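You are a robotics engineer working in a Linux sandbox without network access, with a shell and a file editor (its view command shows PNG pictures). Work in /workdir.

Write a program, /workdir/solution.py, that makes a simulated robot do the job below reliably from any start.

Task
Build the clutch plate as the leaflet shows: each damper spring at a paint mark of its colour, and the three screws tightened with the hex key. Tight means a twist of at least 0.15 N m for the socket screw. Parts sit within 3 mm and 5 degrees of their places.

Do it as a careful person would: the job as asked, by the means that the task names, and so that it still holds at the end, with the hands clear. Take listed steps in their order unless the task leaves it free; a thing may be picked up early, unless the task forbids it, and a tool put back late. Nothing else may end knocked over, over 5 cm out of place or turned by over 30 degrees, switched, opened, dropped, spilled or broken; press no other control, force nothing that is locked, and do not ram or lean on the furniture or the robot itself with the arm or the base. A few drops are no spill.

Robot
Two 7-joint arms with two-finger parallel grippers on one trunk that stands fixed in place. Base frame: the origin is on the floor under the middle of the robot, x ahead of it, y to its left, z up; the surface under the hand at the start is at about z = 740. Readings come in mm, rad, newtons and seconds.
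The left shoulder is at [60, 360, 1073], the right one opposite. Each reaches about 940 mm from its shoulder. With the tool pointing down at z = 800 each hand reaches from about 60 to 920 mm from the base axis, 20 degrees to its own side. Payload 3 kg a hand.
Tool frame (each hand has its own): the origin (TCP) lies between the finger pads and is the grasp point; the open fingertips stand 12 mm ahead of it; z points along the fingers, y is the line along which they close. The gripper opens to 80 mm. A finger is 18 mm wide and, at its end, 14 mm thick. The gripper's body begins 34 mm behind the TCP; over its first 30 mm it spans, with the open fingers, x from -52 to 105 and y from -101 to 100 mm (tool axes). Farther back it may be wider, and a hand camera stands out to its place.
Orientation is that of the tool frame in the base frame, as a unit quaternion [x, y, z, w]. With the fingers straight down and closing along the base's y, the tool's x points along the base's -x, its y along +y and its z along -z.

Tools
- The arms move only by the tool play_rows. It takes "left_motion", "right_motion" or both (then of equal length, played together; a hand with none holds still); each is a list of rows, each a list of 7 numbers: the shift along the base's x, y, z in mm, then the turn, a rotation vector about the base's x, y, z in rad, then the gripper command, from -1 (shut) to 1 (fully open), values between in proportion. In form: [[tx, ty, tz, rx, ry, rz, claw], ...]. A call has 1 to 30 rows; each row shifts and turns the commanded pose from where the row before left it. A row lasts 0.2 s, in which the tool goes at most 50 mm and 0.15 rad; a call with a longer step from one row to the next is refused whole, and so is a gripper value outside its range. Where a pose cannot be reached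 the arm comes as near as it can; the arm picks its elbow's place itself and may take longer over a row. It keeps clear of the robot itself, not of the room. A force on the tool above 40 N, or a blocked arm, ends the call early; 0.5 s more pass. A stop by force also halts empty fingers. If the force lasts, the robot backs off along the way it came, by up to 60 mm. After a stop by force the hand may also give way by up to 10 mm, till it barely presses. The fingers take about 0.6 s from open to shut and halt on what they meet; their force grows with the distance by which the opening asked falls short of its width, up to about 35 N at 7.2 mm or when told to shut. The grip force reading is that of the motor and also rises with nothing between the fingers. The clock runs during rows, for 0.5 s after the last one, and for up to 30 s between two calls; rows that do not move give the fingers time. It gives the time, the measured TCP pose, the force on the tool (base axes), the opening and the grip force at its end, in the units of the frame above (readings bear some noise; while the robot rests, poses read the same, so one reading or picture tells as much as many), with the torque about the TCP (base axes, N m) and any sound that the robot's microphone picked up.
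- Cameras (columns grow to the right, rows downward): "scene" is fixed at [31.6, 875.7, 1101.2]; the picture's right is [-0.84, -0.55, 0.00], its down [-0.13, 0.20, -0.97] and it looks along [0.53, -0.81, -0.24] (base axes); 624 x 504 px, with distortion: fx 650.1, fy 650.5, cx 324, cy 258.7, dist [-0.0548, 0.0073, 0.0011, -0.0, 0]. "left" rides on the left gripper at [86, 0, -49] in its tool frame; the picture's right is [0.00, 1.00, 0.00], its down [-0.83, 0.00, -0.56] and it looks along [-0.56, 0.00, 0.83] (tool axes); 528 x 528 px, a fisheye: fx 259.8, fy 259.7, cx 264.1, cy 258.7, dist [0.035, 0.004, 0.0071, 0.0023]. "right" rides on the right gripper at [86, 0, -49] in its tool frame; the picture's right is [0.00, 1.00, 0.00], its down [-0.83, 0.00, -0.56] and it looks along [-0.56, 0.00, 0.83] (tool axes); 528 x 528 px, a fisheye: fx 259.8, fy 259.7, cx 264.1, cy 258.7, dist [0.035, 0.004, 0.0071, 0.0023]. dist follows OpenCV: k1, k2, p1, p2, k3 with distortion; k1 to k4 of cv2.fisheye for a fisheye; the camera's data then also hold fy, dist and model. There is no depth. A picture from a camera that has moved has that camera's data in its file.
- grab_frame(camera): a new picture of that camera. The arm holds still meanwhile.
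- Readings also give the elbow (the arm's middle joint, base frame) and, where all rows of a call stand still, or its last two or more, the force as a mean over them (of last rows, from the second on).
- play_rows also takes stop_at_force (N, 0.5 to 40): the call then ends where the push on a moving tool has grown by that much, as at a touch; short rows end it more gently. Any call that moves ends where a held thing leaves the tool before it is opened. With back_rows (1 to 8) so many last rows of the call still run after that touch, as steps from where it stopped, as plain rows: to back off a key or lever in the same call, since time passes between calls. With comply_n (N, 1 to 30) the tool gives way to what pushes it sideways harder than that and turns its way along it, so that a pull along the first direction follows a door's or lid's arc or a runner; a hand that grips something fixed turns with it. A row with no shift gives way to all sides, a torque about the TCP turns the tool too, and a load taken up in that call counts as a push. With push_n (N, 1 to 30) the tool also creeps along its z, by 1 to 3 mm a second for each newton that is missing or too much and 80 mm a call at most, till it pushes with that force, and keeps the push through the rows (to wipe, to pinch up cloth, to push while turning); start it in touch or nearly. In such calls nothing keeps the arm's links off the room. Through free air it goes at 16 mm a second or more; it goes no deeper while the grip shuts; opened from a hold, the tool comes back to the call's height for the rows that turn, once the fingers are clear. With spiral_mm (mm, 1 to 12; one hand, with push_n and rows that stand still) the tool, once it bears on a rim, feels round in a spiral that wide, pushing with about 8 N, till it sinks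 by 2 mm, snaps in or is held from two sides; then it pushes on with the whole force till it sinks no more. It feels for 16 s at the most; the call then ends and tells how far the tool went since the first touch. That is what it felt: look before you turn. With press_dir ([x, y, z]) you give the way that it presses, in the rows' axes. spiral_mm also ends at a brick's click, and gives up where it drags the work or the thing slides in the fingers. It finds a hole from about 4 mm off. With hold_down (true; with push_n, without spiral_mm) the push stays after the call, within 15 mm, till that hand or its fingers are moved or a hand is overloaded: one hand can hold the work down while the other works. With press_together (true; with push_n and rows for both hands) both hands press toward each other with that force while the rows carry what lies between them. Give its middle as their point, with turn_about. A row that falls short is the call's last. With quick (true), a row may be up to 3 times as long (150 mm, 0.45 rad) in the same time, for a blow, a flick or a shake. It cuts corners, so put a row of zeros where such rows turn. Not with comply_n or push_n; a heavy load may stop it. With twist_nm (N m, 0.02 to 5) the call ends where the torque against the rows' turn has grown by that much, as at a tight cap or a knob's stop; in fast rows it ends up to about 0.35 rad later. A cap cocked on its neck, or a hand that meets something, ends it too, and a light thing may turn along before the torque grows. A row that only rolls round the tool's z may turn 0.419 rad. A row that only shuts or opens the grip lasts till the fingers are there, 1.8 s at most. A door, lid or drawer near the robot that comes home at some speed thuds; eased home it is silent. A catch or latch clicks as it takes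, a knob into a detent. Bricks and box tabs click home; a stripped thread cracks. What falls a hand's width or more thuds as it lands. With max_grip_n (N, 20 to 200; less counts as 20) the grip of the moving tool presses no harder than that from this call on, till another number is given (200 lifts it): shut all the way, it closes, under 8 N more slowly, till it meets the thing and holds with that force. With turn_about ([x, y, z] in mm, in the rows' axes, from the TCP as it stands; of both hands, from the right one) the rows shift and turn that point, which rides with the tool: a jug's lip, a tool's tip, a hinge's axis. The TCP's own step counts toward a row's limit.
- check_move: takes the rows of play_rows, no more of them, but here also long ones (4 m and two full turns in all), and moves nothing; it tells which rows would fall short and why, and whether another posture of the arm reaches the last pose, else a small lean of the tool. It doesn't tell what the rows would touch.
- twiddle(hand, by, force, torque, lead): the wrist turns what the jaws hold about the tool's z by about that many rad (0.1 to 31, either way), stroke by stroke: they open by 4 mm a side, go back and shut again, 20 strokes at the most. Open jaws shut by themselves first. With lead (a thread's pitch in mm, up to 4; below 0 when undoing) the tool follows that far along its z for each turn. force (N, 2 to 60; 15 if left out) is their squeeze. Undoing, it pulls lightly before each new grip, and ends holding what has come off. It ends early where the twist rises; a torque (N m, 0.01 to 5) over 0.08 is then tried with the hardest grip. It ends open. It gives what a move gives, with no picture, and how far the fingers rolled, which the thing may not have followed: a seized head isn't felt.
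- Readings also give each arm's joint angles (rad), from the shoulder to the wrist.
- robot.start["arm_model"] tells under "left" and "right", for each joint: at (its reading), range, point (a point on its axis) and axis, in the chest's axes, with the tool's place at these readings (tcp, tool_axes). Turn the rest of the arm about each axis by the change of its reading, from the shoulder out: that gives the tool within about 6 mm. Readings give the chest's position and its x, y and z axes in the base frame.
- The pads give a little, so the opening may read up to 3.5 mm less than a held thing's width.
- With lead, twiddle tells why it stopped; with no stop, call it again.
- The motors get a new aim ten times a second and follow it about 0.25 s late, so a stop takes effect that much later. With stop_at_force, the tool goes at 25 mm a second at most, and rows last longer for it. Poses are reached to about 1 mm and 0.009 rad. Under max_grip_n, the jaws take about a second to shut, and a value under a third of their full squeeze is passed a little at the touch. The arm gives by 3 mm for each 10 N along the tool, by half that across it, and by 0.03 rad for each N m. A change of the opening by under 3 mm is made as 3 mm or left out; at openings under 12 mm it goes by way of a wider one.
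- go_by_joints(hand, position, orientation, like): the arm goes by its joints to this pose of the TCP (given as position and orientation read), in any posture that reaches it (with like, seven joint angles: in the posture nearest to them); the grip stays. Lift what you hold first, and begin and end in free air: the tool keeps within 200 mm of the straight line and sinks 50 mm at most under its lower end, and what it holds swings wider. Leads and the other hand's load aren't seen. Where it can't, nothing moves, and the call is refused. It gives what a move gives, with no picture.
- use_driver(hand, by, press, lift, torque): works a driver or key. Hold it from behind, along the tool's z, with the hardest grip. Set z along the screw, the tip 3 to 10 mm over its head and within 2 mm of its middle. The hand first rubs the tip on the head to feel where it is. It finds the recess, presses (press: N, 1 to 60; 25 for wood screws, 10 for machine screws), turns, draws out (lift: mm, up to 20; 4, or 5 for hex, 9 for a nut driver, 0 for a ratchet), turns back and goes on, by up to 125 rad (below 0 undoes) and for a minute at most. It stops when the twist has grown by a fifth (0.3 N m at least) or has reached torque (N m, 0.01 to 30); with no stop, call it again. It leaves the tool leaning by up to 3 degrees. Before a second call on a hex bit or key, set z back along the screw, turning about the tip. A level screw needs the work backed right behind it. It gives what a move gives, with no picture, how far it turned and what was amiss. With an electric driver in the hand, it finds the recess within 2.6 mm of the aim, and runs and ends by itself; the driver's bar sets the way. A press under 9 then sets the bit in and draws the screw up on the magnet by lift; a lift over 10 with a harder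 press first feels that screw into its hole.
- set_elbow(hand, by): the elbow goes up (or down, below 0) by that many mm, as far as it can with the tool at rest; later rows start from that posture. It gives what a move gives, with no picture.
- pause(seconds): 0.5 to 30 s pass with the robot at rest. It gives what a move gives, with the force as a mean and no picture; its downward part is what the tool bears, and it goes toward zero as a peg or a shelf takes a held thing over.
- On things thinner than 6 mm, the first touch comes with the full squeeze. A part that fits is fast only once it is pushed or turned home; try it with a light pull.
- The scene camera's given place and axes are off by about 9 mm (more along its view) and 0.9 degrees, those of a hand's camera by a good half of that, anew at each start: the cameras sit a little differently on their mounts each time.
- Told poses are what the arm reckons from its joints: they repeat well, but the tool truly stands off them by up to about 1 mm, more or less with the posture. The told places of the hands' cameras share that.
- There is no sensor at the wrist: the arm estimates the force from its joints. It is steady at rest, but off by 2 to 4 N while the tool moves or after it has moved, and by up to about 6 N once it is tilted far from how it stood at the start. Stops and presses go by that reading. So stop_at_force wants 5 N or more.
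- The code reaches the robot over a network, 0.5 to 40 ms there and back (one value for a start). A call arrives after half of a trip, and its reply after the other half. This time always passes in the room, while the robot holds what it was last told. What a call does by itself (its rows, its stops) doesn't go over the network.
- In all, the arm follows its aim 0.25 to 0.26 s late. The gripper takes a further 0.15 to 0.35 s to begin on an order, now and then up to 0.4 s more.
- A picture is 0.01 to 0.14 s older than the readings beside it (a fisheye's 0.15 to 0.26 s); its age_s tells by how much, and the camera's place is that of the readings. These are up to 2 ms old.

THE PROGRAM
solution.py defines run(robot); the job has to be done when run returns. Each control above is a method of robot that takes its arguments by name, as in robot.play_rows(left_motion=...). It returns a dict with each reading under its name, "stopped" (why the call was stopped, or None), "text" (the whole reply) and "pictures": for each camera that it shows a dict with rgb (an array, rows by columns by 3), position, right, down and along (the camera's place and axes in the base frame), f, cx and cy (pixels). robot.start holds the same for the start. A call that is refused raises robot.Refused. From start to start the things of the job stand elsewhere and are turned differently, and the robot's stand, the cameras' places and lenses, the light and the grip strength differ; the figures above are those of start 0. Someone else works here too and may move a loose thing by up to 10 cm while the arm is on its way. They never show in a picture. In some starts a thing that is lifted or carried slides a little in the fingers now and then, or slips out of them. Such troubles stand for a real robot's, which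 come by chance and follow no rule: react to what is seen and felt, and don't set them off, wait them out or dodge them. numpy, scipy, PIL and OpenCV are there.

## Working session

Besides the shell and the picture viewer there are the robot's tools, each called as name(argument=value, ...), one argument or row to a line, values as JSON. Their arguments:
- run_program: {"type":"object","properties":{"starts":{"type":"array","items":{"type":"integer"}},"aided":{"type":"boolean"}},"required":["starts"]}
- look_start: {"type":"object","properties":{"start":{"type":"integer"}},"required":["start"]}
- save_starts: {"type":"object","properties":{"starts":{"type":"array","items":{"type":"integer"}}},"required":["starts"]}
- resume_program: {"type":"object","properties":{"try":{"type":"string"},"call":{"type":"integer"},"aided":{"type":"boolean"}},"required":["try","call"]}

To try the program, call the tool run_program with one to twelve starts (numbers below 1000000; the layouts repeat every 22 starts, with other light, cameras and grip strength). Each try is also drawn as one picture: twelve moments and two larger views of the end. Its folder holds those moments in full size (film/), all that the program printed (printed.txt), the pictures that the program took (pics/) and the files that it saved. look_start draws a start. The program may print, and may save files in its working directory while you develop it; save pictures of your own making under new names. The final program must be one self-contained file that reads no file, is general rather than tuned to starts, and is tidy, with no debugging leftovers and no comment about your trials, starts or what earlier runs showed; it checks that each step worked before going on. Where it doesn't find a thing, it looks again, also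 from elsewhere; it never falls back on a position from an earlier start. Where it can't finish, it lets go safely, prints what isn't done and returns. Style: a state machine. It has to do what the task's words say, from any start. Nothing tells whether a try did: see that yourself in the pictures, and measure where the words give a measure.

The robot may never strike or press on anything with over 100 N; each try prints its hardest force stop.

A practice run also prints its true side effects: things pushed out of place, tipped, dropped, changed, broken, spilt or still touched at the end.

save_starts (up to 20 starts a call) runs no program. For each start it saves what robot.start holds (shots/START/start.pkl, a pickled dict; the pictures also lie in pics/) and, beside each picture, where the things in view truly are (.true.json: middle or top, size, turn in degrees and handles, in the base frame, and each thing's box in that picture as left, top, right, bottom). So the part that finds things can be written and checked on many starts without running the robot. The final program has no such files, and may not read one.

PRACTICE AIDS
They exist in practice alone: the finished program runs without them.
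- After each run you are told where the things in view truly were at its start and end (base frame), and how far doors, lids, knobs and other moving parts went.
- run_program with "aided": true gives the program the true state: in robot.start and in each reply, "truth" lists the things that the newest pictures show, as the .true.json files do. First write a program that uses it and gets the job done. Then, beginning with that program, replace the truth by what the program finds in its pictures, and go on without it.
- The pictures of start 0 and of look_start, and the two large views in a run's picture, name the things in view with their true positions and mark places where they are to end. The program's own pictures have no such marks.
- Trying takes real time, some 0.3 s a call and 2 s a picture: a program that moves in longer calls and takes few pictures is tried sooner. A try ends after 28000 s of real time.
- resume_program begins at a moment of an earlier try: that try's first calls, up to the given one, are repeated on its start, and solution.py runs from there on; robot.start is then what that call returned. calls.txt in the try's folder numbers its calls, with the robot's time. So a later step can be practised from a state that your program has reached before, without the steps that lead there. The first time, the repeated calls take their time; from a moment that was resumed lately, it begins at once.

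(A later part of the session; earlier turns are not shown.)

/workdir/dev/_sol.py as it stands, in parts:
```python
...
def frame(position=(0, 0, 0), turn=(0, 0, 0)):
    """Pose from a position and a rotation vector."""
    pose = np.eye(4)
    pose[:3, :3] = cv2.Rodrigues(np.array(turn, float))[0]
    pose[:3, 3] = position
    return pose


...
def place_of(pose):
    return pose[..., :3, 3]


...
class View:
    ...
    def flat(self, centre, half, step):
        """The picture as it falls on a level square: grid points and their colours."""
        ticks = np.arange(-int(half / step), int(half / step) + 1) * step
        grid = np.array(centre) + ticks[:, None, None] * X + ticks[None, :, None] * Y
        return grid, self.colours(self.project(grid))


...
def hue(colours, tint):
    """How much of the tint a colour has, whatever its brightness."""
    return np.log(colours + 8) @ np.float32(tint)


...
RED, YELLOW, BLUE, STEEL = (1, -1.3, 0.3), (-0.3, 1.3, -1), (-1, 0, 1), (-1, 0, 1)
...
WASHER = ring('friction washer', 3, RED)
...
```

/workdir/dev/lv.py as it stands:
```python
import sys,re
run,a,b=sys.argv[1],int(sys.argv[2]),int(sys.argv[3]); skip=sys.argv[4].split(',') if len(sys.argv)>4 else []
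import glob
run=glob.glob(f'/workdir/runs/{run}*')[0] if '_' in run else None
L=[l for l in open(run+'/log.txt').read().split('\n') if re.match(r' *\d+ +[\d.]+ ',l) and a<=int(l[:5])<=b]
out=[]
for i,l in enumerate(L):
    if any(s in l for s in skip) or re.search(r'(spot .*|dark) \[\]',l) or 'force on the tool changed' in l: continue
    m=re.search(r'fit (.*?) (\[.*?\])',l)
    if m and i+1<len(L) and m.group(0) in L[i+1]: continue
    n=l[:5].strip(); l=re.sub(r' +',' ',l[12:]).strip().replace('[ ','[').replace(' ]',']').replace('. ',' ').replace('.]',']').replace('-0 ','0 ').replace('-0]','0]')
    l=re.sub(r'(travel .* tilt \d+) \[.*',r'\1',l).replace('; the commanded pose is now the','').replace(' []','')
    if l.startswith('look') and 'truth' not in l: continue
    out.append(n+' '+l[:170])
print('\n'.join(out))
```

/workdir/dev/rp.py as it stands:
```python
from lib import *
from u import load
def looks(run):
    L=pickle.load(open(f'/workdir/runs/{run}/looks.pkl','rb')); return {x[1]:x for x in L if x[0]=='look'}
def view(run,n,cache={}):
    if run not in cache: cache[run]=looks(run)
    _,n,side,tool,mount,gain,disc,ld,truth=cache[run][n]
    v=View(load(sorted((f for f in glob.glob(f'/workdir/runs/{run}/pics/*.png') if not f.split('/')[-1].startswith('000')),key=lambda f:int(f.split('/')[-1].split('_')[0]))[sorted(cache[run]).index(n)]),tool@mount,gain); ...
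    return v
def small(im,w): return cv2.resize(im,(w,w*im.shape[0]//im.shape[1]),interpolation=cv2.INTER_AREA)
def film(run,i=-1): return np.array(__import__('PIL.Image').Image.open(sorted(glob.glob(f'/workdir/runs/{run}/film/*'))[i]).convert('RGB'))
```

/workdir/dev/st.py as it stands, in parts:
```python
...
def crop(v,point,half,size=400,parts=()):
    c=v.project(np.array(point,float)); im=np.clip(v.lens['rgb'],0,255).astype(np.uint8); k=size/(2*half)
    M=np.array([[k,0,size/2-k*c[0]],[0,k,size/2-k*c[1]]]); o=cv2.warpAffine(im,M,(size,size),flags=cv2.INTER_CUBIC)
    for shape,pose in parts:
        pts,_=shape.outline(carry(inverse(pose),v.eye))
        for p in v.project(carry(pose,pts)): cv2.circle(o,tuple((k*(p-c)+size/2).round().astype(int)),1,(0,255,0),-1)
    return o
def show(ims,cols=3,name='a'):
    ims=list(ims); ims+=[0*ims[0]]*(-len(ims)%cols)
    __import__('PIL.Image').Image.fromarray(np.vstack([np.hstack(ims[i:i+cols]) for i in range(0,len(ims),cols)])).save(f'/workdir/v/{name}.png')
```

```bash
cd /workdir && for s in 88 89 90 91 94 96 97 99 102 104 107 109; do echo "== $s"; grep "TROUBLE\|held thing left\|passed its limit\|REFUSED\|blocked" runs/021_start$s/log.txt | cut -c1-150 | awk '{k=$0; sub(/^ *[0-9]+ +[0-9.]+ /,"",k); if(k!=p) print $1, k; p=k}' | head -12; done
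```

```text
== 88
399    ! play_rows stopped in row 4 (right hand): the held thing left the tool; the commanded pose is now the []
399 TROUBLE the right arm did not get to its place
1108    ! play_rows stopped in row 21 (right hand): the arm was blocked (forearm on something outside); the co ['the right forearm leant on som
1108 TROUBLE the right arm was stopped on its way
1110    ! play_rows stopped in row 2 (right hand): the arm was blocked (forearm on something outside); the com ['the right forearm leant on som
1111    ! play_rows stopped in row 3 (right hand): the arm was blocked (forearm on something outside); the com ['the right forearm leant on som
1111 TROUBLE the right arm was stopped on its way
1113    ! play_rows stopped in row 3 (right hand): the arm was blocked (forearm on something outside); the com ['the right forearm leant on som
== 89
256 TROUBLE the yellow spring is not where it was seen
341 TROUBLE no friction washer is within reach
393 REFUSED go_by_joints it found no way there; nothing moved
438 TROUBLE no friction washer is within reach
586 REFUSED go_by_joints it found no way there; nothing moved
631 TROUBLE no friction washer is within reach
== 90
138    ! play_rows stopped in row 4 (left hand): the held thing left the tool; the commanded pose is now the  ['heard: thud']
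138 TROUBLE the left arm did not get to its place
171 TROUBLE the left hand cannot reach the seat
266 TROUBLE the red spring does not go in
== 91
139    ! play_rows stopped in row 2 (left hand): the held thing left the tool; the commanded pose is now the  []
139 TROUBLE the left arm did not get to its place
285 REFUSED go_by_joints it found no way there; nothing moved
319 TROUBLE the friction washer cannot be put in as it is held
342 TROUBLE the friction washer is not where it was seen
718    ! play_rows stopped in row 3 (right hand): the held thing left the tool; the commanded pose is now the []
718 TROUBLE the right arm did not get to its place
1177 TROUBLE the screw does not get tight
== 94
108    ! play_rows stopped in row 2 (left hand): the held thing left the tool; the commanded pose is now the  []
108 TROUBLE the left arm did not get to its place
201 TROUBLE the left hand cannot reach the seat
247 TROUBLE no red spring is within reach
367 TROUBLE the red spring is not where it was seen
440 TROUBLE no red spring is within reach
== 96
292    ! play_rows stopped in row 1 (right hand): the arm was blocked (forearm on something outside); the com ['the right forearm leant on som
292 TROUBLE the right arm did not get to its place
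294    ! play_rows stopped in row 2 (right hand): the arm was blocked (forearm on something outside); the com ['the right forearm leant on som
317    ! play_rows stopped in row 1 (right hand): the arm was blocked (forearm on something outside); the com ['the right forearm leant on som
317 TROUBLE the right arm did not get to its place
363 TROUBLE the friction washer does not sit rightly
398 TROUBLE no friction washer is within reach
== 97
327    ! go_by_joints stopped (right hand): the held thing left the tool; the commanded pose is now the measured []
327 TROUBLE the right arm was stopped on its way
484 TROUBLE the right arm did not get to its place
523    ! play_rows stopped in row 6 (right hand): the held thing left the tool; the commanded pose is now the []
523 TROUBLE the right arm was stopped on its way
714 TROUBLE no screw is within reach
844 TROUBLE what was sighted is no screw
895 TROUBLE no screw is within reach
1024 TROUBLE what was sighted is no screw
1105 TROUBLE no screw is within reach
== 99
175    ! play_rows stopped in row 4 (left hand): the held thing left the tool; the commanded pose is now the  []
175 TROUBLE the left arm was stopped on its way
261    ! play_rows stopped in row 13 (left hand): the held thing left the tool; the commanded pose is now the []
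261 TROUBLE the left arm was stopped on its way
350 TROUBLE no yellow spring is within reach
== 102
545 TROUBLE the right arm did not get to its place
561 REFUSED go_by_joints it found no way there; nothing moved
563    ! play_rows stopped in row 2 (right hand): the arm was blocked (arm near the robot's body); the comman ["right hand out of reach, appro
563 TROUBLE the right arm did not get to its place
600 REFUSED go_by_joints it found no way there; nothing moved
602    ! play_rows stopped in row 2 (right hand): the arm was blocked (arm near the robot's body); the comman ["right hand out of reach, appro
602 TROUBLE the right arm did not get to its place
636 REFUSED go_by_joints it found no way there; nothing moved
638 TROUBLE the right arm did not get to its place
672 REFUSED go_by_joints it found no way there; nothing moved
674    ! play_rows stopped in row 2 (right hand): the arm was blocked (arm near the robot's body); the comman []
674 TROUBLE the right arm did not get to its place
== 104
103 TROUBLE the red spring is not where it was seen
315 TROUBLE the yellow spring does not sit rightly
371 TROUBLE no yellow spring is within reach
543 TROUBLE the yellow spring cannot be grasped there
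647 TROUBLE no yellow spring is within reach
== 107
111    ! play_rows stopped in row 5 (left hand): the held thing left the tool; the commanded pose is now the  ['heard: thud']
111 TROUBLE the left arm was stopped on its way
319    ! play_rows stopped in row 6 (right hand): the arm was blocked (forearm on something outside); the com ['the right forearm leant on som
== 109
257 TROUBLE the yellow spring cannot be grasped there
616 TROUBLE the fingers met something on their way to the screw
```

```bash
cd /workdir && show(){ awk -v a=$2 -v b=$3 '$1>=a && $1<=b' runs/021_start$1/log.txt | grep -v "spot .* \[\]$\|   fit\|force on the tool changed" | cut -c1-330; echo; }; show 88 1100 1126; show 96 280 320; show 107 310 324
```

```text
1100 1521.0   feel [582.3 129.6 903.3] off [-0.5 -0.2  4.3] F [0.7, -1.4, 1.6] w 14.9
1100 1521.0 STATE drive hex key 1
1101 1524.1   turn 1.3 off [0.2 0.2 0. ] z 903.9 F [-0.9, -0.1, 3.3] M [-0.17, 0.14, -0.11] w 14.8 q7 -1.0 True
1101 1524.1   wind False depth 5.4 stroke 4.7
1102 1529.3    ! play_rows stopped in row 20 (right hand): the torque grew by the amount asked; the commanded pose is []
1102 1529.3   turn 3.41 off [0. 0. 0.] z 903.6 F [2.2, 0.2, -2.2] M [-0.19, 0.2, -0.09] w 14.9 q7 0.61 False
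1103 1530.8   turn 0.25 off [-0.1 -0.   0. ] z 903.6 F [-1.0, -2.3, -1.5] M [-0.01, -0.04, 0.3] w 15.1 q7 0.81 True
1104 1533.4    ! play_rows stopped in row 7 (right hand): the torque grew by the amount asked; the commanded pose is  []
1104 1533.4   turn 1.36 off [0. 0. 0.] z 903.2 F [0.8, -2.0, -3.3] M [0.01, 0.23, 0.29] w 20.0 q7 1.28 False
1104 1533.4   wind True depth 6.1 stroke 4.7
1105 1534.7   turn -0.44 off [ 0.1  0.5 -0.5] z 902.7 F [-0.1, -0.2, -1.5] M [-0.09, 0.05, -0.28] w 15.7 q7 0.92 True
1106 1535.8 STATE place hex key 1
1108 1541.7    ! play_rows stopped in row 21 (right hand): the arm was blocked (forearm on something outside); the co ['the right forearm leant on something, up to 24 N']
1108 1541.7 TROUBLE the right arm was stopped on its way
1108 1541.7 STATE recover hex key 1
1109 1543.2    ! pause None ['the right forearm leant on something, up to 12 N']
1110 1544.1    ! play_rows stopped in row 2 (right hand): the arm was blocked (forearm on something outside); the com ['the right forearm leant on something, up to 41 N', 'hardest press of base, trunk or arm so far: 39 N']
1110 1544.1 STATE place hex key 1
1111 1546.0    ! play_rows stopped in row 3 (right hand): the arm was blocked (forearm on something outside); the com ['the right forearm leant on something, up to 60 N', 'hardest press of base, trunk or arm so far: 58 N']
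1111 1546.0 TROUBLE the right arm was stopped on its way
1111 1546.0 STATE recover hex key 1
1112 1547.5    ! pause None ['hardest press of base, trunk or arm so far: 58 N']
1113 1548.8    ! play_rows stopped in row 3 (right hand): the arm was blocked (forearm on something outside); the com ['the right forearm leant on something, up to 11 N', 'hardest press of base, trunk or arm so far: 58 N']
1113 1548.8 STATE place hex key 1
1114 1550.0    ! play_rows None ['hardest press of base, trunk or arm so far: 58 N']
1115 1552.1    ! go_by_joints None ['hardest press of base, trunk or arm so far: 58 N']
1115 1552.1   travel right [ 403.6 -280.4  913.1] yaw -91 tilt 13 [ 0.1 -0.2  0.1  2.7  0.2  0.8  1.6]
1116 1553.1    ! pause None ['hardest press of base, trunk or arm so far: 58 N']
1117 1553.1   look right [ 403.9 -280.2  913.3] w 15.5 truth-load [  1.6   0.9 -49.5] y-89.0 t2
1117 1553.1   key tip in tool [ -9.2  25.2 102.3] [([582.0, 131.0, 793.0], 134.0, 0), ([582.0, 9.0, 793.0], 99.0, 0), ([477.0, 70.0, 793.0], 143.0, 0), ([405.0, -279.0, 866.0], -89.0, 2)]
1118 1553.8    ! play_rows None ['hardest press of base, trunk or arm so far: 58 N']
1119 1558.2    ! play_rows None ['hardest press of base, trunk or arm so far: 58 N']
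1119 1558.2   feel [ 403.6 -280.3  857.6] off [-0.2 -0.7  0.5] F [1.3, -0.4, -1.0] w 15.5
1120 1559.8    ! play_rows None ['hardest press of base, trunk or arm so far: 58 N']
1120 1559.8   grip right 21.5 -> 21.4
1121 1560.7    ! play_rows None ['hardest press of base, trunk or arm so far: 58 N']
1121 1560.7 STATE check hex key 1
1122 1561.7    ! play_rows None ['hardest press of base, trunk or arm so far: 58 N']
1123 1562.9    ! go_by_joints None ['hardest press of base, trunk or arm so far: 58 N']
1123 1562.9   travel right [ 407.2 -337.3  948.9] yaw -91 tilt 0 [-0.  -0.4  0.1  2.9  0.1  0.7  1.6]
1124 1563.9    ! pause None ['hardest press of base, trunk or arm so far: 58 N']
1125 1563.9   look right [ 407.1 -336.9  948.8] w 21.4 
1125 1563.9 STATE next_step  0
1125 1563.9 STATE finish  0
1126 1567.0    ! go_by_joints None ['hardest press of base, trunk or arm so far: 58 N']
1126 1567.0   travel right [ 400. -360. 1370.] yaw 0 tilt 0 [-0.1 -0.5  0.1  1.8  0.   1.9 -0. ]

 280  318.9   pat 0.0
 282  320.9   travel left [495.8   7.5 866.9] yaw -90 tilt 0 [ 0.7  0.4  0.   2.2 -0.   0.6 -0.9]
 284  321.9   look left [496.1   7.9 866.5] w 11.9 
 284  321.9 STATE next_step friction washer 7
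 284  321.9 STATE find friction washer 7
 285  324.3   travel left [ 400.  470. 1250.] yaw 0 tilt 0 [-0.3 -0.6  0.   2.2  0.   1.6 -0.3]
 286  327.1   travel right [ 459.8 -366.3  859.6] yaw -50 tilt 0 [ 0.1  0.  -0.1  2.7  0.   0.4  0.9]
 288  328.1   look right [ 460.1 -366.   859.4] w 47.8 
 288  328.1    spot friction washer [(0.77, [423.0, -319.0])]
 288  328.1   aim friction washer [ 423.2 -319.6  763.3] axis [-0.2  0. ] cost 3.8 hold 0 0 slant 0 truth [([423.0, -320.0, 761.0], 0)]
 288  328.1 STATE pick friction washer 7
 289  329.5   grip right 68 -> 67.8
 292  339.1    ! play_rows stopped in row 1 (right hand): the arm was blocked (forearm on something outside); the com ['the right forearm leant on something, up to 35 N']
 292  339.1 TROUBLE the right arm did not get to its place
 292  339.1 STATE recover friction washer 7
 293  340.6    ! pause None ['the right forearm leant on something, up to 5 N']
 294  342.2    ! play_rows stopped in row 2 (right hand): the arm was blocked (forearm on something outside); the com ['the right forearm leant on something, up to 55 N', 'hardest press of base, trunk or arm so far: 54 N']
 294  342.2 STATE find friction washer 7
 295  348.7    ! go_by_joints None ['hardest press of base, trunk or arm so far: 54 N']
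 295  348.7   travel right [ 459.8 -366.3  859.6] yaw -50 tilt 0 [ 0.5  0.  -0.5  2.7  0.   0.4  0.8]
 296  349.7    ! pause None ['hardest press of base, trunk or arm so far: 54 N']
 297  349.7   look right [ 460.3 -366.3  858.9] w 67.8 
 297  349.7    spot friction washer [(0.77, [423.0, -319.0])]
 298  353.8    ! go_by_joints None ['hardest press of base, trunk or arm so far: 54 N']
 298  353.8   travel right [ 487.6 -268.   809.6] yaw 100 tilt 0 [ 0.2  0.2  0.   2.6 -0.   0.3 -1.5]
 299  354.8    ! pause None ['hardest press of base, trunk or arm so far: 54 N']
 300  354.8   look right [ 487.9 -268.3  809.4] w 67.8 
 301  355.8    ! play_rows None ['hardest press of base, trunk or arm so far: 54 N']
 302  360.5    ! go_by_joints None ['hardest press of base, trunk or arm so far: 54 N']
 303  361.4    ! play_rows None ['hardest press of base, trunk or arm so far: 54 N']
 303  361.4   travel right [ 496.9 -346.4  809.6] yaw -80 tilt 0 [ 0.   0.2 -0.   2.6  0.   0.3  1.4]
 304  362.4    ! pause None ['hardest press of base, trunk or arm so far: 54 N']
 305  362.4   look right [ 496.8 -346.3  810.1] w 67.8 
 305  362.4   aim friction washer [ 423.2 -319.9  763.3] axis [-4.7  0. ] cost 7.5 hold 0 0 slant 0 truth [([423.0, -320.0, 761.0], 0)]
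 305  362.4 STATE pick friction washer 7
 305  362.4   grip right 68 -> 67.8
 306  365.6    ! play_rows None ['hardest press of base, trunk or arm so far: 54 N']
 307  373.1    ! go_by_joints None ['hardest press of base, trunk or arm so far: 54 N']
 308  374.6    ! play_rows None ['hardest press of base, trunk or arm so far: 54 N']
 308  374.6   travel right [ 423.2 -319.9  804.7] yaw -145 tilt 0 [ 0.1  0.1  0.   2.8 -0.1  0.2 -3.6]
 309  375.6    ! pause None ['hardest press of base, trunk or arm so far: 54 N']
 310  375.6   look right [ 423.3 -319.4  804.8] w 67.8 
 310  375.6   aim friction washer [ 423.2 -320.   763.3] axis [-10.2   0. ] cost 7.6 hold 0 0 slant 0 truth [([423.0, -320.0, 761.0], 0)]
 310  375.6   grip right 68 -> 67.8
 311  378.6    ! play_rows None ['hardest press of base, trunk or arm so far: 54 N']
 312  380.2    ! play_rows None ['hardest press of base, trunk or arm so far: 54 N']
 312  380.2   feel [ 423.2 -320.   770.9] off [-0.   0.3  0. ] F [-0.8, 1.1, 1.2] w 67.8
 313  381.6    ! play_rows None ['hardest press of base, trunk or arm so far: 54 N']
 313  381.6   grip right 0 -> 57.8
 314  382.5    ! play_rows None ['hardest press of base, trunk or arm so far: 54 N']
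 315  383.5    ! pause None ['hardest press of base, trunk or arm so far: 54 N']
 316  383.5   look right [ 422.9 -320.1  800.5] w 57.8 truth-load [-0.2 -0.1 -1.8] y-90.0 t0
 316  383.5 STATE place friction washer 7
 317  386.4    ! play_rows stopped in row 1 (right hand): the arm was blocked (forearm on something outside); the com ['the right forearm leant on something, up to 46 N', 'hardest press of base, trunk or arm so far: 54 N']
 317  386.4 TROUBLE the right arm did not get to its place
 317  386.4 STATE recover friction washer 7
 318  387.9    ! pause None ['hardest press of base, trunk or arm so far: 54 N']
 319  389.1    ! play_rows None ['hardest press of base, trunk or arm so far: 54 N']
 320  390.6    ! play_rows None ['hardest press of base, trunk or arm so far: 54 N']

 310  378.2   travel right [ 472.9 -319.8  804.7] yaw -140 tilt 0 [ 2.3 -0.4 -2.4  2.6 -0.8  0.4 -3.2]
 312  379.2   look right [ 473.2 -319.4  805. ] w 67.7 
 312  379.2   aim friction washer [ 472.8 -319.7  763.3] axis [-0.4  0. ] cost 3.5 hold 0 0 slant 0 truth [([473.0, -320.0, 761.0], 0)]
 312  379.2   grip right 68 -> 67.7
 314  381.7   feel [ 472.8 -319.7  770.9] off [-0.   0.5  0.3] F [-1.0, -0.9, 2.4] w 67.7
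 315  383.4   grip right 0 -> 57.8
 318  385.3   look right [ 472.6 -319.5  800.6] w 57.8 truth-load [ 0.4  0.6 -1.7] y-90.0 t0
 318  385.3 STATE place friction washer 7
 319  388.0    ! play_rows stopped in row 6 (right hand): the arm was blocked (forearm on something outside); the com ['the right forearm leant on something, up to 43 N', 'hardest press of base, trunk or arm so far: 31 N']
 320  390.4    ! play_rows None ['hardest press of base, trunk or arm so far: 31 N']
 321  396.0    ! go_by_joints None ['hardest press of base, trunk or arm so far: 31 N']
 322  401.6    ! play_rows None ['hardest press of base, trunk or arm so far: 31 N']
 323  402.6    ! play_rows None ['hardest press of base, trunk or arm so far: 31 N']
 323  402.6   travel right [546.9  19.8 837.2] yaw 170 tilt 0 [ 0.4  0.6  0.2  2.  -0.2  0.7 -2.2]
 324  403.6    ! pause None ['hardest press of base, trunk or arm so far: 31 N']
```

```bash
cd /workdir && python3 dev/lv.py 021_start90 128 215 "grip" | cut -c1-200; echo; python3 dev/lv.py 021_start94 170 250 "grip" | cut -c1-200
```

```text
129 travel left [683.3 169.6 809.3] yaw 0 tilt 0
131 fit red spring [127, 131] q=0.46 [684.1 169.3 760.6] d [0.1 0 0] deg [0 0 0]
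131 fit red spring [131] q=0.60 [685.1 169.3 760.1] d [1 0 -0.5] deg [0 0 0]
131 aim red spring [684.1 169.3 760.6] axis [87.1 -5.3] cost 1.7 hold 0 0.0 slant 5 truth [([683.0, 169.0, 762.0], 0)]
133 feel [684.2 170.7 775.6] off [0.4 0 0.4] F [1.1, 1.4, 2.3] w 48.0
137 look left [683.9 170.8 805.5] w 35.1 truth-load [-1.8 0.6 1] y-92.0 t4
137 STATE place red spring 12
138 ! play_rows stopped in row 4 (left hand): the held thing left the tool ['heard: thud']
138 TROUBLE the left arm did not get to its place
138 STATE recover red spring 12
140 STATE find red spring 12
141 travel left [710.3 169 999.7] yaw 0 tilt 0
143 spot red spring [(0.75, [694.0, 122.0]), (0.73, [682.0, 238.0]), (0.68, [710.0, -20.0])]
143 spot yellow spring [(0.76, [588.0, 220.0]), (0.75, [622.0, 168.0]), (0.74, [660.0, 284.0])]
144 travel left [733.3 82.1 859.7] yaw -44 tilt 0
146 spot red spring [(0.76, [694.0, 122.0])]
147 travel left [670.2 45.9 809.7] yaw -44 tilt 0
150 travel left [767.7 146.3 809.7] yaw -44 tilt 0
152 fit red spring [146, 149, 152] q=0.60 [694.7 123.1 762] d [-0.2 0.3 0] deg [0 0 0]
152 fit red spring [152] q=0.87 [694.8 121.6 760] d [0 -1.5 -2] deg [0 0 0]
152 aim red spring [694.7 123.1 762] axis [44.7 0] cost 4.1 hold 1 1.5 slant 0 truth [([695.0, 123.0, 762.0], 139)]
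152 STATE pick red spring 12
154 travel left [692.6 125.2 809] yaw -45 tilt 0
156 fit red spring [146, 149, 152, 156] q=0.54 [694.8 123.2 762] d [-0.2 0 0] deg [0 0 0]
156 fit red spring [156] q=0.56 [696.2 121.5 760.2] d [1.4 -1.7 -1.8] deg [0 0 0]
156 aim red spring [694.8 123.2 762] axis [45.3 0] cost 4.1 hold 1 1.5 slant 0 truth [([695.0, 123.0, 762.0], 139)]
158 feel [692.7 125.3 777] off [-0.2 -0.3 0.4] F [-0.3, 0.5, 1.0] w 47.8
162 look left [692.7 125.4 807.1] w 34.9 truth-load [0.2 -0.4 0.3] y-136.0 t139
162 STATE place red spring 12
165 travel left [786.6 -6.9 822.1] yaw 30 tilt 14
167 look left [786.5 -7.3 821.7] w 34.9 truth-load [-0.1 0.1 -0.4] y-61.0 t125
167 fit MARKS [167] q=0.26 [746.7 -29.7 778.3] d [-0.4 0 0] deg [0 0 0]
169 feel [786.2 -6.9 803.6] off [0.2 0.4 0.6] F [-0.1, 1.2, 0.6] w 34.9
171 STATE check red spring 12
171 MISSED the left hand cannot reach the seat
171 TROUBLE the left hand cannot reach the seat
171 STATE recover red spring 12
173 STATE find red spring 12
174 travel left [793.7 53 887.3] yaw 90 tilt 0
176 spot red spring [(0.78, [792.0, -3.0])]
178 travel left [720.3 -40.9 844.7] yaw -90 tilt 0
183 travel left [789.5 72.7 844.7] yaw 30 tilt 0
185 fit red spring [176, 180, 185] q=0.60 [792.8 -3.2 786.4] d [0 0 0] deg [0 0 0]
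185 fit red spring [185] q=0.60 [796.1 -5.2 781.3] d [3.3 -2.1 -5.1] deg [0 0 0]
185 MISSED the red spring cannot be grasped there
186 travel left [738.3 237 859.7] yaw 0 tilt 0
188 spot red spring [(0.75, [682.0, 238.0])]
188 spot yellow spring [(0.76, [660.0, 286.0])]
189 travel left [718.3 167 809.7] yaw 0 tilt 0
192 travel left [718.3 307 809.7] yaw 0 tilt 0
194 fit red spring [188, 191, 194] q=0.60 [683 237.5 762] d [0 -0.2 0] deg [0 0 0]
194 fit red spring [194] q=0.77 [683.4 237 761.4] d [0.4 -0.5 -0.6] deg [0 0 0]
194 aim red spring [683 237.5 762] axis [89.8 0] cost 3.7 hold 2 1.5 slant 7 truth [([683.0, 237.0, 762.0], 0)]
194 STATE pick red spring 12
196 travel left [687.8 237.5 808.5] yaw 0 tilt 7
198 fit red spring [188, 191, 194, 198] q=0.55 [683.1 237.6 762] d [0 -0.1 0] deg [0 0 0]
198 fit red spring [198] q=0.49 [683.6 237.8 761.1] d [0.6 0.2 -0.9] deg [0 0 0]
198 aim red spring [683.1 237.6 762] axis [89.6 0] cost 3.6 hold 2 1.5 slant 7 truth [([683.0, 237.0, 762.0], 0)]
200 feel [687.8 237.5 776.5] off [-0.1 0.3 0] F [0.3, 0.8, 2.2] w 47.9
204 look left [687.7 237.3 806.6] w 35.0 truth-load [-0.1 -0.3 0] y-90.0 t0
204 STATE place red spring 12
207 travel left [786.7 -6.9 821.8] yaw -150 tilt 14
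209 look left [786.3 -6.9 821.8] w 35.0 truth-load [0.2 0.7 0.1] y120.0 t7
209 fit MARKS [209] q=0.45 [746.8 -30.3 778.3] d [-0.3 -0.6 0] deg [0 0 0]
211 feel [786.4 -7.4 803.3] off [0.7 -0.4 14.3] F [0.2, 2.0, 0.5] w 35.0
214 feel [787.3 -7.4 803.3] off [0.2 0 14.4] F [-0.5, 1.3, 0.5] w 35.0

171 STATE check red spring 12
173 travel left [742.1 -53.8 818] yaw -150 tilt 0
174 feel [742.1 -53.8 800] off [0.7 -0.4 5.9] F [-3.7, 0.6, 7.3] w 11.7
175 pat -0.0
177 travel left [693.8 -84.7 867] yaw -150 tilt 0
179 fit red spring [179] q=0.75 [742.3 -53.4 785.2] d [0.3 0.4 0.9] deg [0 0 0.4]
179 STATE next_step red spring 11
179 STATE find red spring 11
180 travel left [713.4 350.6 853] yaw -98 tilt 0
182 spot red spring [(0.75, [718.0, 404.0])]
182 fit red spring [182] q=0.62 [717.9 403.5 750.3] d [-0.4 -0.2 0] deg [0 0 0.2]
182 aim red spring [717.9 403.5 750.3] axis [0.2 0] cost 0.8 hold 0 0.0 slant 0 truth [([718.0, 403.0, 750.0], 102)]
182 STATE pick red spring 11
184 travel left [717.9 403.5 797.3] yaw -90 tilt 0
186 fit red spring [182, 186] q=0.60 [717.9 403.4 750] d [-0.1 0.1 0] deg [0 0 0]
186 fit red spring [186] q=0.62 [717.6 402.1 748.8] d [-0.2 -1.2 -1.2] deg [0 0 0]
186 aim red spring [717.9 403.4 750] axis [1.2 0] cost 0.8 hold 0 0.0 slant 0 truth [([718.0, 403.0, 750.0], 102)]
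188 feel [717.9 403.4 765] off [0.3 0.1 -0.1] F [-0.9, -0.8, 1.5] w 47.6
192 look left [717.8 403.6 794.7] w 35.2 truth-load [0.2 -0.5 0.2] y0.0 t102
192 STATE place red spring 11
195 travel left [697 -129.9 822.6] yaw -90 tilt 7
197 look left [697.2 -129.7 822.7] w 35.2 truth-load [-0.2 -0.4 0.1] y-1.0 t109
197 fit MARKS [197] q=0.41 [697 -79.7 778.3] d [0 0.1 0] deg [0 0 0]
199 feel [697 -129.8 804.1] off [0.2 0 -0.1] F [0.1, -2.2, -1.5] w 35.2
201 STATE check red spring 11
201 MISSED the left hand cannot reach the seat
201 TROUBLE the left hand cannot reach the seat
201 STATE recover red spring 11
203 STATE find red spring 11
204 travel left [652.4 -160.5 891.9] yaw -150 tilt 0
206 spot red spring [(0.75, [699.0, -132.0])]
207 travel left [633.1 -164 850] yaw -90 tilt 0
212 travel left [733.9 -58.3 850] yaw 0 tilt 0
214 fit red spring [206, 209, 214] q=0.53 [697.3 -132.1 783.6] d [-0.1 -0.1 0] deg [0 0 0]
214 fit red spring [214] q=0.46 [697.2 -132.3 783.4] d [-0.1 -0.2 -0.2] deg [0 0 0]
214 MISSED the red spring cannot be grasped there
215 travel left [400 470 1250] yaw 0 tilt 0
216 travel right [704.2 -74.1 900.1] yaw 82 tilt 0
218 spot red spring [(0.75, [699.0, -133.0])]
219 travel right [768.7 -105.8 850.1] yaw 82 tilt 0
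222 travel right [630.1 -86 850.1] yaw 82 tilt 0
224 fit red spring [218, 221, 224] q=0.59 [698.2 -130.9 782.9] d [0 0 0] deg [0 0 0]
224 fit red spring [224] q=0.66 [698.5 -130.5 782.8] d [0.3 0.4 -0.2] deg [0 0 0]
224 MISSED the red spring cannot be grasped there
225 travel right [400 -360 1370] yaw 0 tilt 0
226 travel left [670.2 232.9 1005] yaw 0 tilt 0
228 spot yellow spring [(0.74, [571.0, 186.0]), (0.73, [589.0, 294.0]), (0.73, [571.0, 120.0])]
229 travel left [780.2 322.9 993] yaw 0 tilt 0
231 spot yellow spring [(0.6, [571.0, 116.0])]
232 travel left [600.2 342.9 993] yaw 0 tilt 0
234 spot yellow spring [(0.74, [593.0, 290.0]), (0.64, [573.0, 180.0])]
235 travel left [695.8 -65.9 1033] yaw 30 tilt 0
237 spot red spring [(0.76, [741.0, -54.0]), (0.75, [697.0, -132.0]), (0.73, [653.0, -54.0])]
237 spot yellow spring [(0.65, [577.0, 100.0])]
238 travel left [600.2 72.9 1005] yaw 0 tilt 0
240 spot red spring [(0.68, [665.0, -66.0]), (0.64, [763.0, -66.0])]
240 spot yellow spring [(0.74, [571.0, 118.0]), (0.72, [571.0, 186.0])]
241 travel left [759.1 -2.9 903.3] yaw 55 tilt 0
243 spot red spring [(0.76, [740.0, -56.0])]
243 MISSED the red spring is not where it was seen
244 travel left [400 470 1250] yaw 0 tilt 0
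245 travel right [653.8 -275.4 1005.1] yaw 0 tilt 0
247 spot red spring [(0.66, [711.0, -118.0])]
247 spot friction washer [(0.74, [625.0, -424.0])]
247 spot preload ring [(0.93, [625.0, -348.0])]
247 spot cover [(0.72, [783.0, -424.0])]
247 TROUBLE no red spring is within reach
247 STATE recover red spring 11
249 STATE find red spring 11
250 travel right [400 -360 1370] yaw 0 tilt 0
```

```bash
cd /workdir && python3 dev/lv.py 021_start104 298 345 "grip" | cut -c1-200; echo; python3 dev/lv.py 021_start96 316 398 "grip,hardest" | cut -c1-200
```

```text
298 travel left [547 75.9 822.9] yaw 0 tilt 14
300 look left [547.1 75.7 823.2] w 18.7 truth-load [-0.2 0 1.9] y-178.0 t100
300 fit MARKS [300] q=0.53 [547 20.2 778.3] d [0 0 0] deg [0 0 0]
302 feel [547 75.9 804.4] off [-0.2 -0.3 0.5] F [0.6, -1.7, -0.3] w 18.7
304 STATE check yellow spring 8
308 travel left [547 72.2 818] yaw 0 tilt 0
309 feel [547 72.2 800] off [0.7 0.1 3.8] F [-1.1, 1.8, 9.6] w 12.0
310 pat -2.1
313 travel left [606.1 66.8 858.7] yaw 0 tilt 0
315 fit yellow spring [315] q=0.84 [546.5 72.6 786.4] d [-0.5 0.4 2.1] deg [0 0 -0.3]
315 TROUBLE the yellow spring does not sit rightly
315 STATE recover yellow spring 8
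317 STATE find yellow spring 8
318 travel left [541.6 16.9 884.3] yaw -90 tilt 0
320 spot yellow spring [(0.8, [549.0, 74.0])]
321 travel left [473.5 40.1 841.7] yaw -90 tilt 0
326 travel left [613.5 40.4 841.7] yaw -90 tilt 0
328 fit yellow spring [320, 323, 328] q=0.53 [547.2 72 784.7] d [0 0 0] deg [0 0 0]
328 fit yellow spring [328] q=0.60 [542 67.9 777.7] d [-5.2 -4.1 -7.1] deg [0 0 0]
328 MISSED the yellow spring cannot be grasped there
329 travel left [400 470 1250] yaw 0 tilt 0
330 travel right [550.4 132.1 899.7] yaw 90 tilt 0
332 spot yellow spring [(0.78, [547.0, 71.0])]
333 travel right [618.4 108.1 849.7] yaw 90 tilt 0
336 travel right [478.4 108.1 849.7] yaw 90 tilt 0
338 fit yellow spring [332, 335, 338] q=0.48 [547.8 72.8 783.4] d [0 0 0] deg [0 0 0]
338 fit yellow spring [338] q=0.70 [550.1 74.6 780.6] d [2.3 1.8 -2.8] deg [0 0 0]
338 MISSED the yellow spring cannot be grasped there
339 travel right [400 -360 1370] yaw 0 tilt 0
340 travel left [522.1 324.8 996.7] yaw 0 tilt 0
343 travel left [632.2 414.8 984.7] yaw 0 tilt 0

316 look right [422.9 -320.1 800.5] w 57.8 truth-load [-0.2 -0.1 -1.8] y-90.0 t0
316 STATE place friction washer 7
317 TROUBLE the right arm did not get to its place
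317 STATE recover friction washer 7
322 travel right [458 230.1 778] yaw 50 tilt 0
324 look right [458.2 230.5 778.1] w 57.8 truth-load [0.1 0.8 -1.4] y101.0 t0
325 feel [458 230.1 759] off [0.7 0.9 5.7] F [0.1, 1.1, -0.3] w 57.8
327 STATE find friction washer 7
328 travel right [498.3 274.8 853.3] yaw 50 tilt 0
330 spot friction washer [(0.78, [458.0, 231.0])]
331 travel right [539.3 214.8 801.6] yaw 50 tilt 0
334 travel right [432 304.7 801.6] yaw 50 tilt 0
336 fit friction washer [330, 333, 336] q=0.32 [457.7 231.2 755.3] d [0.1 0.3 0] deg [0 0 0]
336 fit friction washer [336] q=0.33 [457.4 231 756.1] d [-0.3 -0.2 0.8] deg [0 0 0]
336 aim friction washer [457.7 231.2 755.3] axis [3.1 0] cost 1.8 hold 0 0 slant 0 truth [([457.0, 231.0, 755.0], 3)]
336 STATE pick friction washer 7
338 travel right [457.7 231.2 796.7] yaw 53 tilt 0
340 fit friction washer [330, 333, 336, 340] q=0.36 [457.6 231.3 755.3] d [0 0.4 0] deg [0 0 0]
340 fit friction washer [340] q=0.39 [457.5 231.2 755.5] d [-0.1 0 0.2] deg [0 0 0]
340 aim friction washer [457.6 231.3 755.3] axis [4.4 0] cost 1.7 hold 0 0 slant 0 truth [([457.0, 231.0, 755.0], 3)]
342 feel [457.6 231.3 762.9] off [-0.2 0.4 1.8] F [-1.4, 1.2, 2.6] w 69.7
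346 look right [457.5 231 792.4] w 57.5 truth-load [-1.1 0.6 0] y101.0 t3
346 STATE place friction washer 7
349 travel right [496.6 19.9 838.7] yaw 170 tilt 0
351 look right [496.3 20 838.6] w 57.5 truth-load [0 1.1 -0.2] y-144.0 t3
351 fit MARKS [351] q=0.57 [497.2 19.3 778.3] d [-0.1 -0.5 0] deg [0 0 0]
353 feel [496.5 19.4 808.2] off [0.2 0.1 -0.4] F [-0.1, 1.0, 0.1] w 57.5
355 STATE check friction washer 7
357 travel right [497.3 19.8 814.3] yaw 170 tilt 0
358 feel [497.3 19.8 796.3] off [0.3 0.4 6.4] F [0.3, 2.0, -0.1] w 47.5
359 pat 0.4
361 travel right [435.3 33.1 866.6] yaw 170 tilt 0
363 fit friction washer [363] q=0.30 [498.3 19.5 791.5] d [0.9 -0.2 1.2] deg [0 0 -0.2]
363 TROUBLE the friction washer does not sit rightly
363 STATE recover friction washer 7
365 STATE find friction washer 7
366 travel right [439.4 32.3 894.7] yaw 170 tilt 0
368 spot friction washer [(0.58, [497.0, 19.0])]
368 spot cover [(0.44, [499.0, 19.0])]
369 travel right [475.2 96.9 862.6] yaw 170 tilt 0
372 travel right [449.9 -40.8 862.6] yaw 170 tilt 0
374 fit friction washer [368, 371, 374] q=0.24 [498.3 19.5 790.3] d [0 0 0] deg [0 0 0]
374 fit friction washer [374] q=0.32 [498.3 19 790.7] d [0 -0.5 0.4] deg [0 0 0]
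374 MISSED the friction washer cannot be grasped there
375 travel right [400 -360 1370] yaw 0 tilt 0
376 travel left [561.4 19.1 918.9] yaw 0 tilt 0
378 MISSED the friction washer is not where it was seen
379 travel left [400 470 1250] yaw 0 tilt 0
380 travel right [456.3 -222.3 998.6] yaw 0 tilt 0
382 spot preload ring [(0.93, [425.0, -246.0])]
382 spot cover [(0.72, [583.0, -336.0])]
383 travel right [586.1 -322.6 998.6] yaw 0 tilt 0
385 spot preload ring [(0.93, [421.0, -242.0])]
385 spot cover [(0.77, [583.0, -334.0])]
386 travel right [406 -362.2 986.6] yaw 0 tilt 0
388 spot preload ring [(0.84, [431.0, -238.0])]
388 spot cover [(0.44, [587.0, -334.0])]
389 travel right [506.7 17.6 1026.6] yaw 0 tilt 0
391 spot friction washer [(0.59, [501.0, 20.0])]
391 spot cover [(0.58, [497.0, 20.0])]
392 travel right [406.5 -82.2 998.6] yaw 0 tilt 0
394 spot preload ring [(0.92, [425.0, -250.0])]
395 travel right [400 -360 1370] yaw 0 tilt 0
396 travel left [458.2 220.2 1004.9] yaw 0 tilt 0
398 TROUBLE no friction washer is within reach
398 STATE recover friction washer 7
```

```bash
cd /workdir/dev && cat > t54.py <<'E'
from st import *
ims=[]
for run,n,P in (('021_start96',363,(497.2,19.8,790.3)),('021_start96',368,(497.2,19.8,790.3)),('021_start96',336,(457.5,231.2,755.3)),('021_start96',288,(423,-320,763.3))):
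    v=view(run,n); P=frame(P)
    ims.append(crop(v,place_of(P),75,400,[(WASHER.shape,P)]))
    g,c=v.flat(place_of(P),40,0.2); t=hue(c,RED)
    ims.append(cv2.resize(np.dstack([np.clip(t*300+60,0,255).astype(np.uint8)]*3),(400,400)))
show(ims,4)
E
python3 t54.py; grep -h "fit friction washer \[[0-9]*\] " ../runs/021_*/log.txt | grep -o "q=[0-9.]* \[.*\] d" | awk '{print $1, $NF=="d"?$(NF-1):""}' | sed 's/\]//' | awk '$2>779 && $2<793' | sort | tr '\n' ';'
```

```text
(no output)
```

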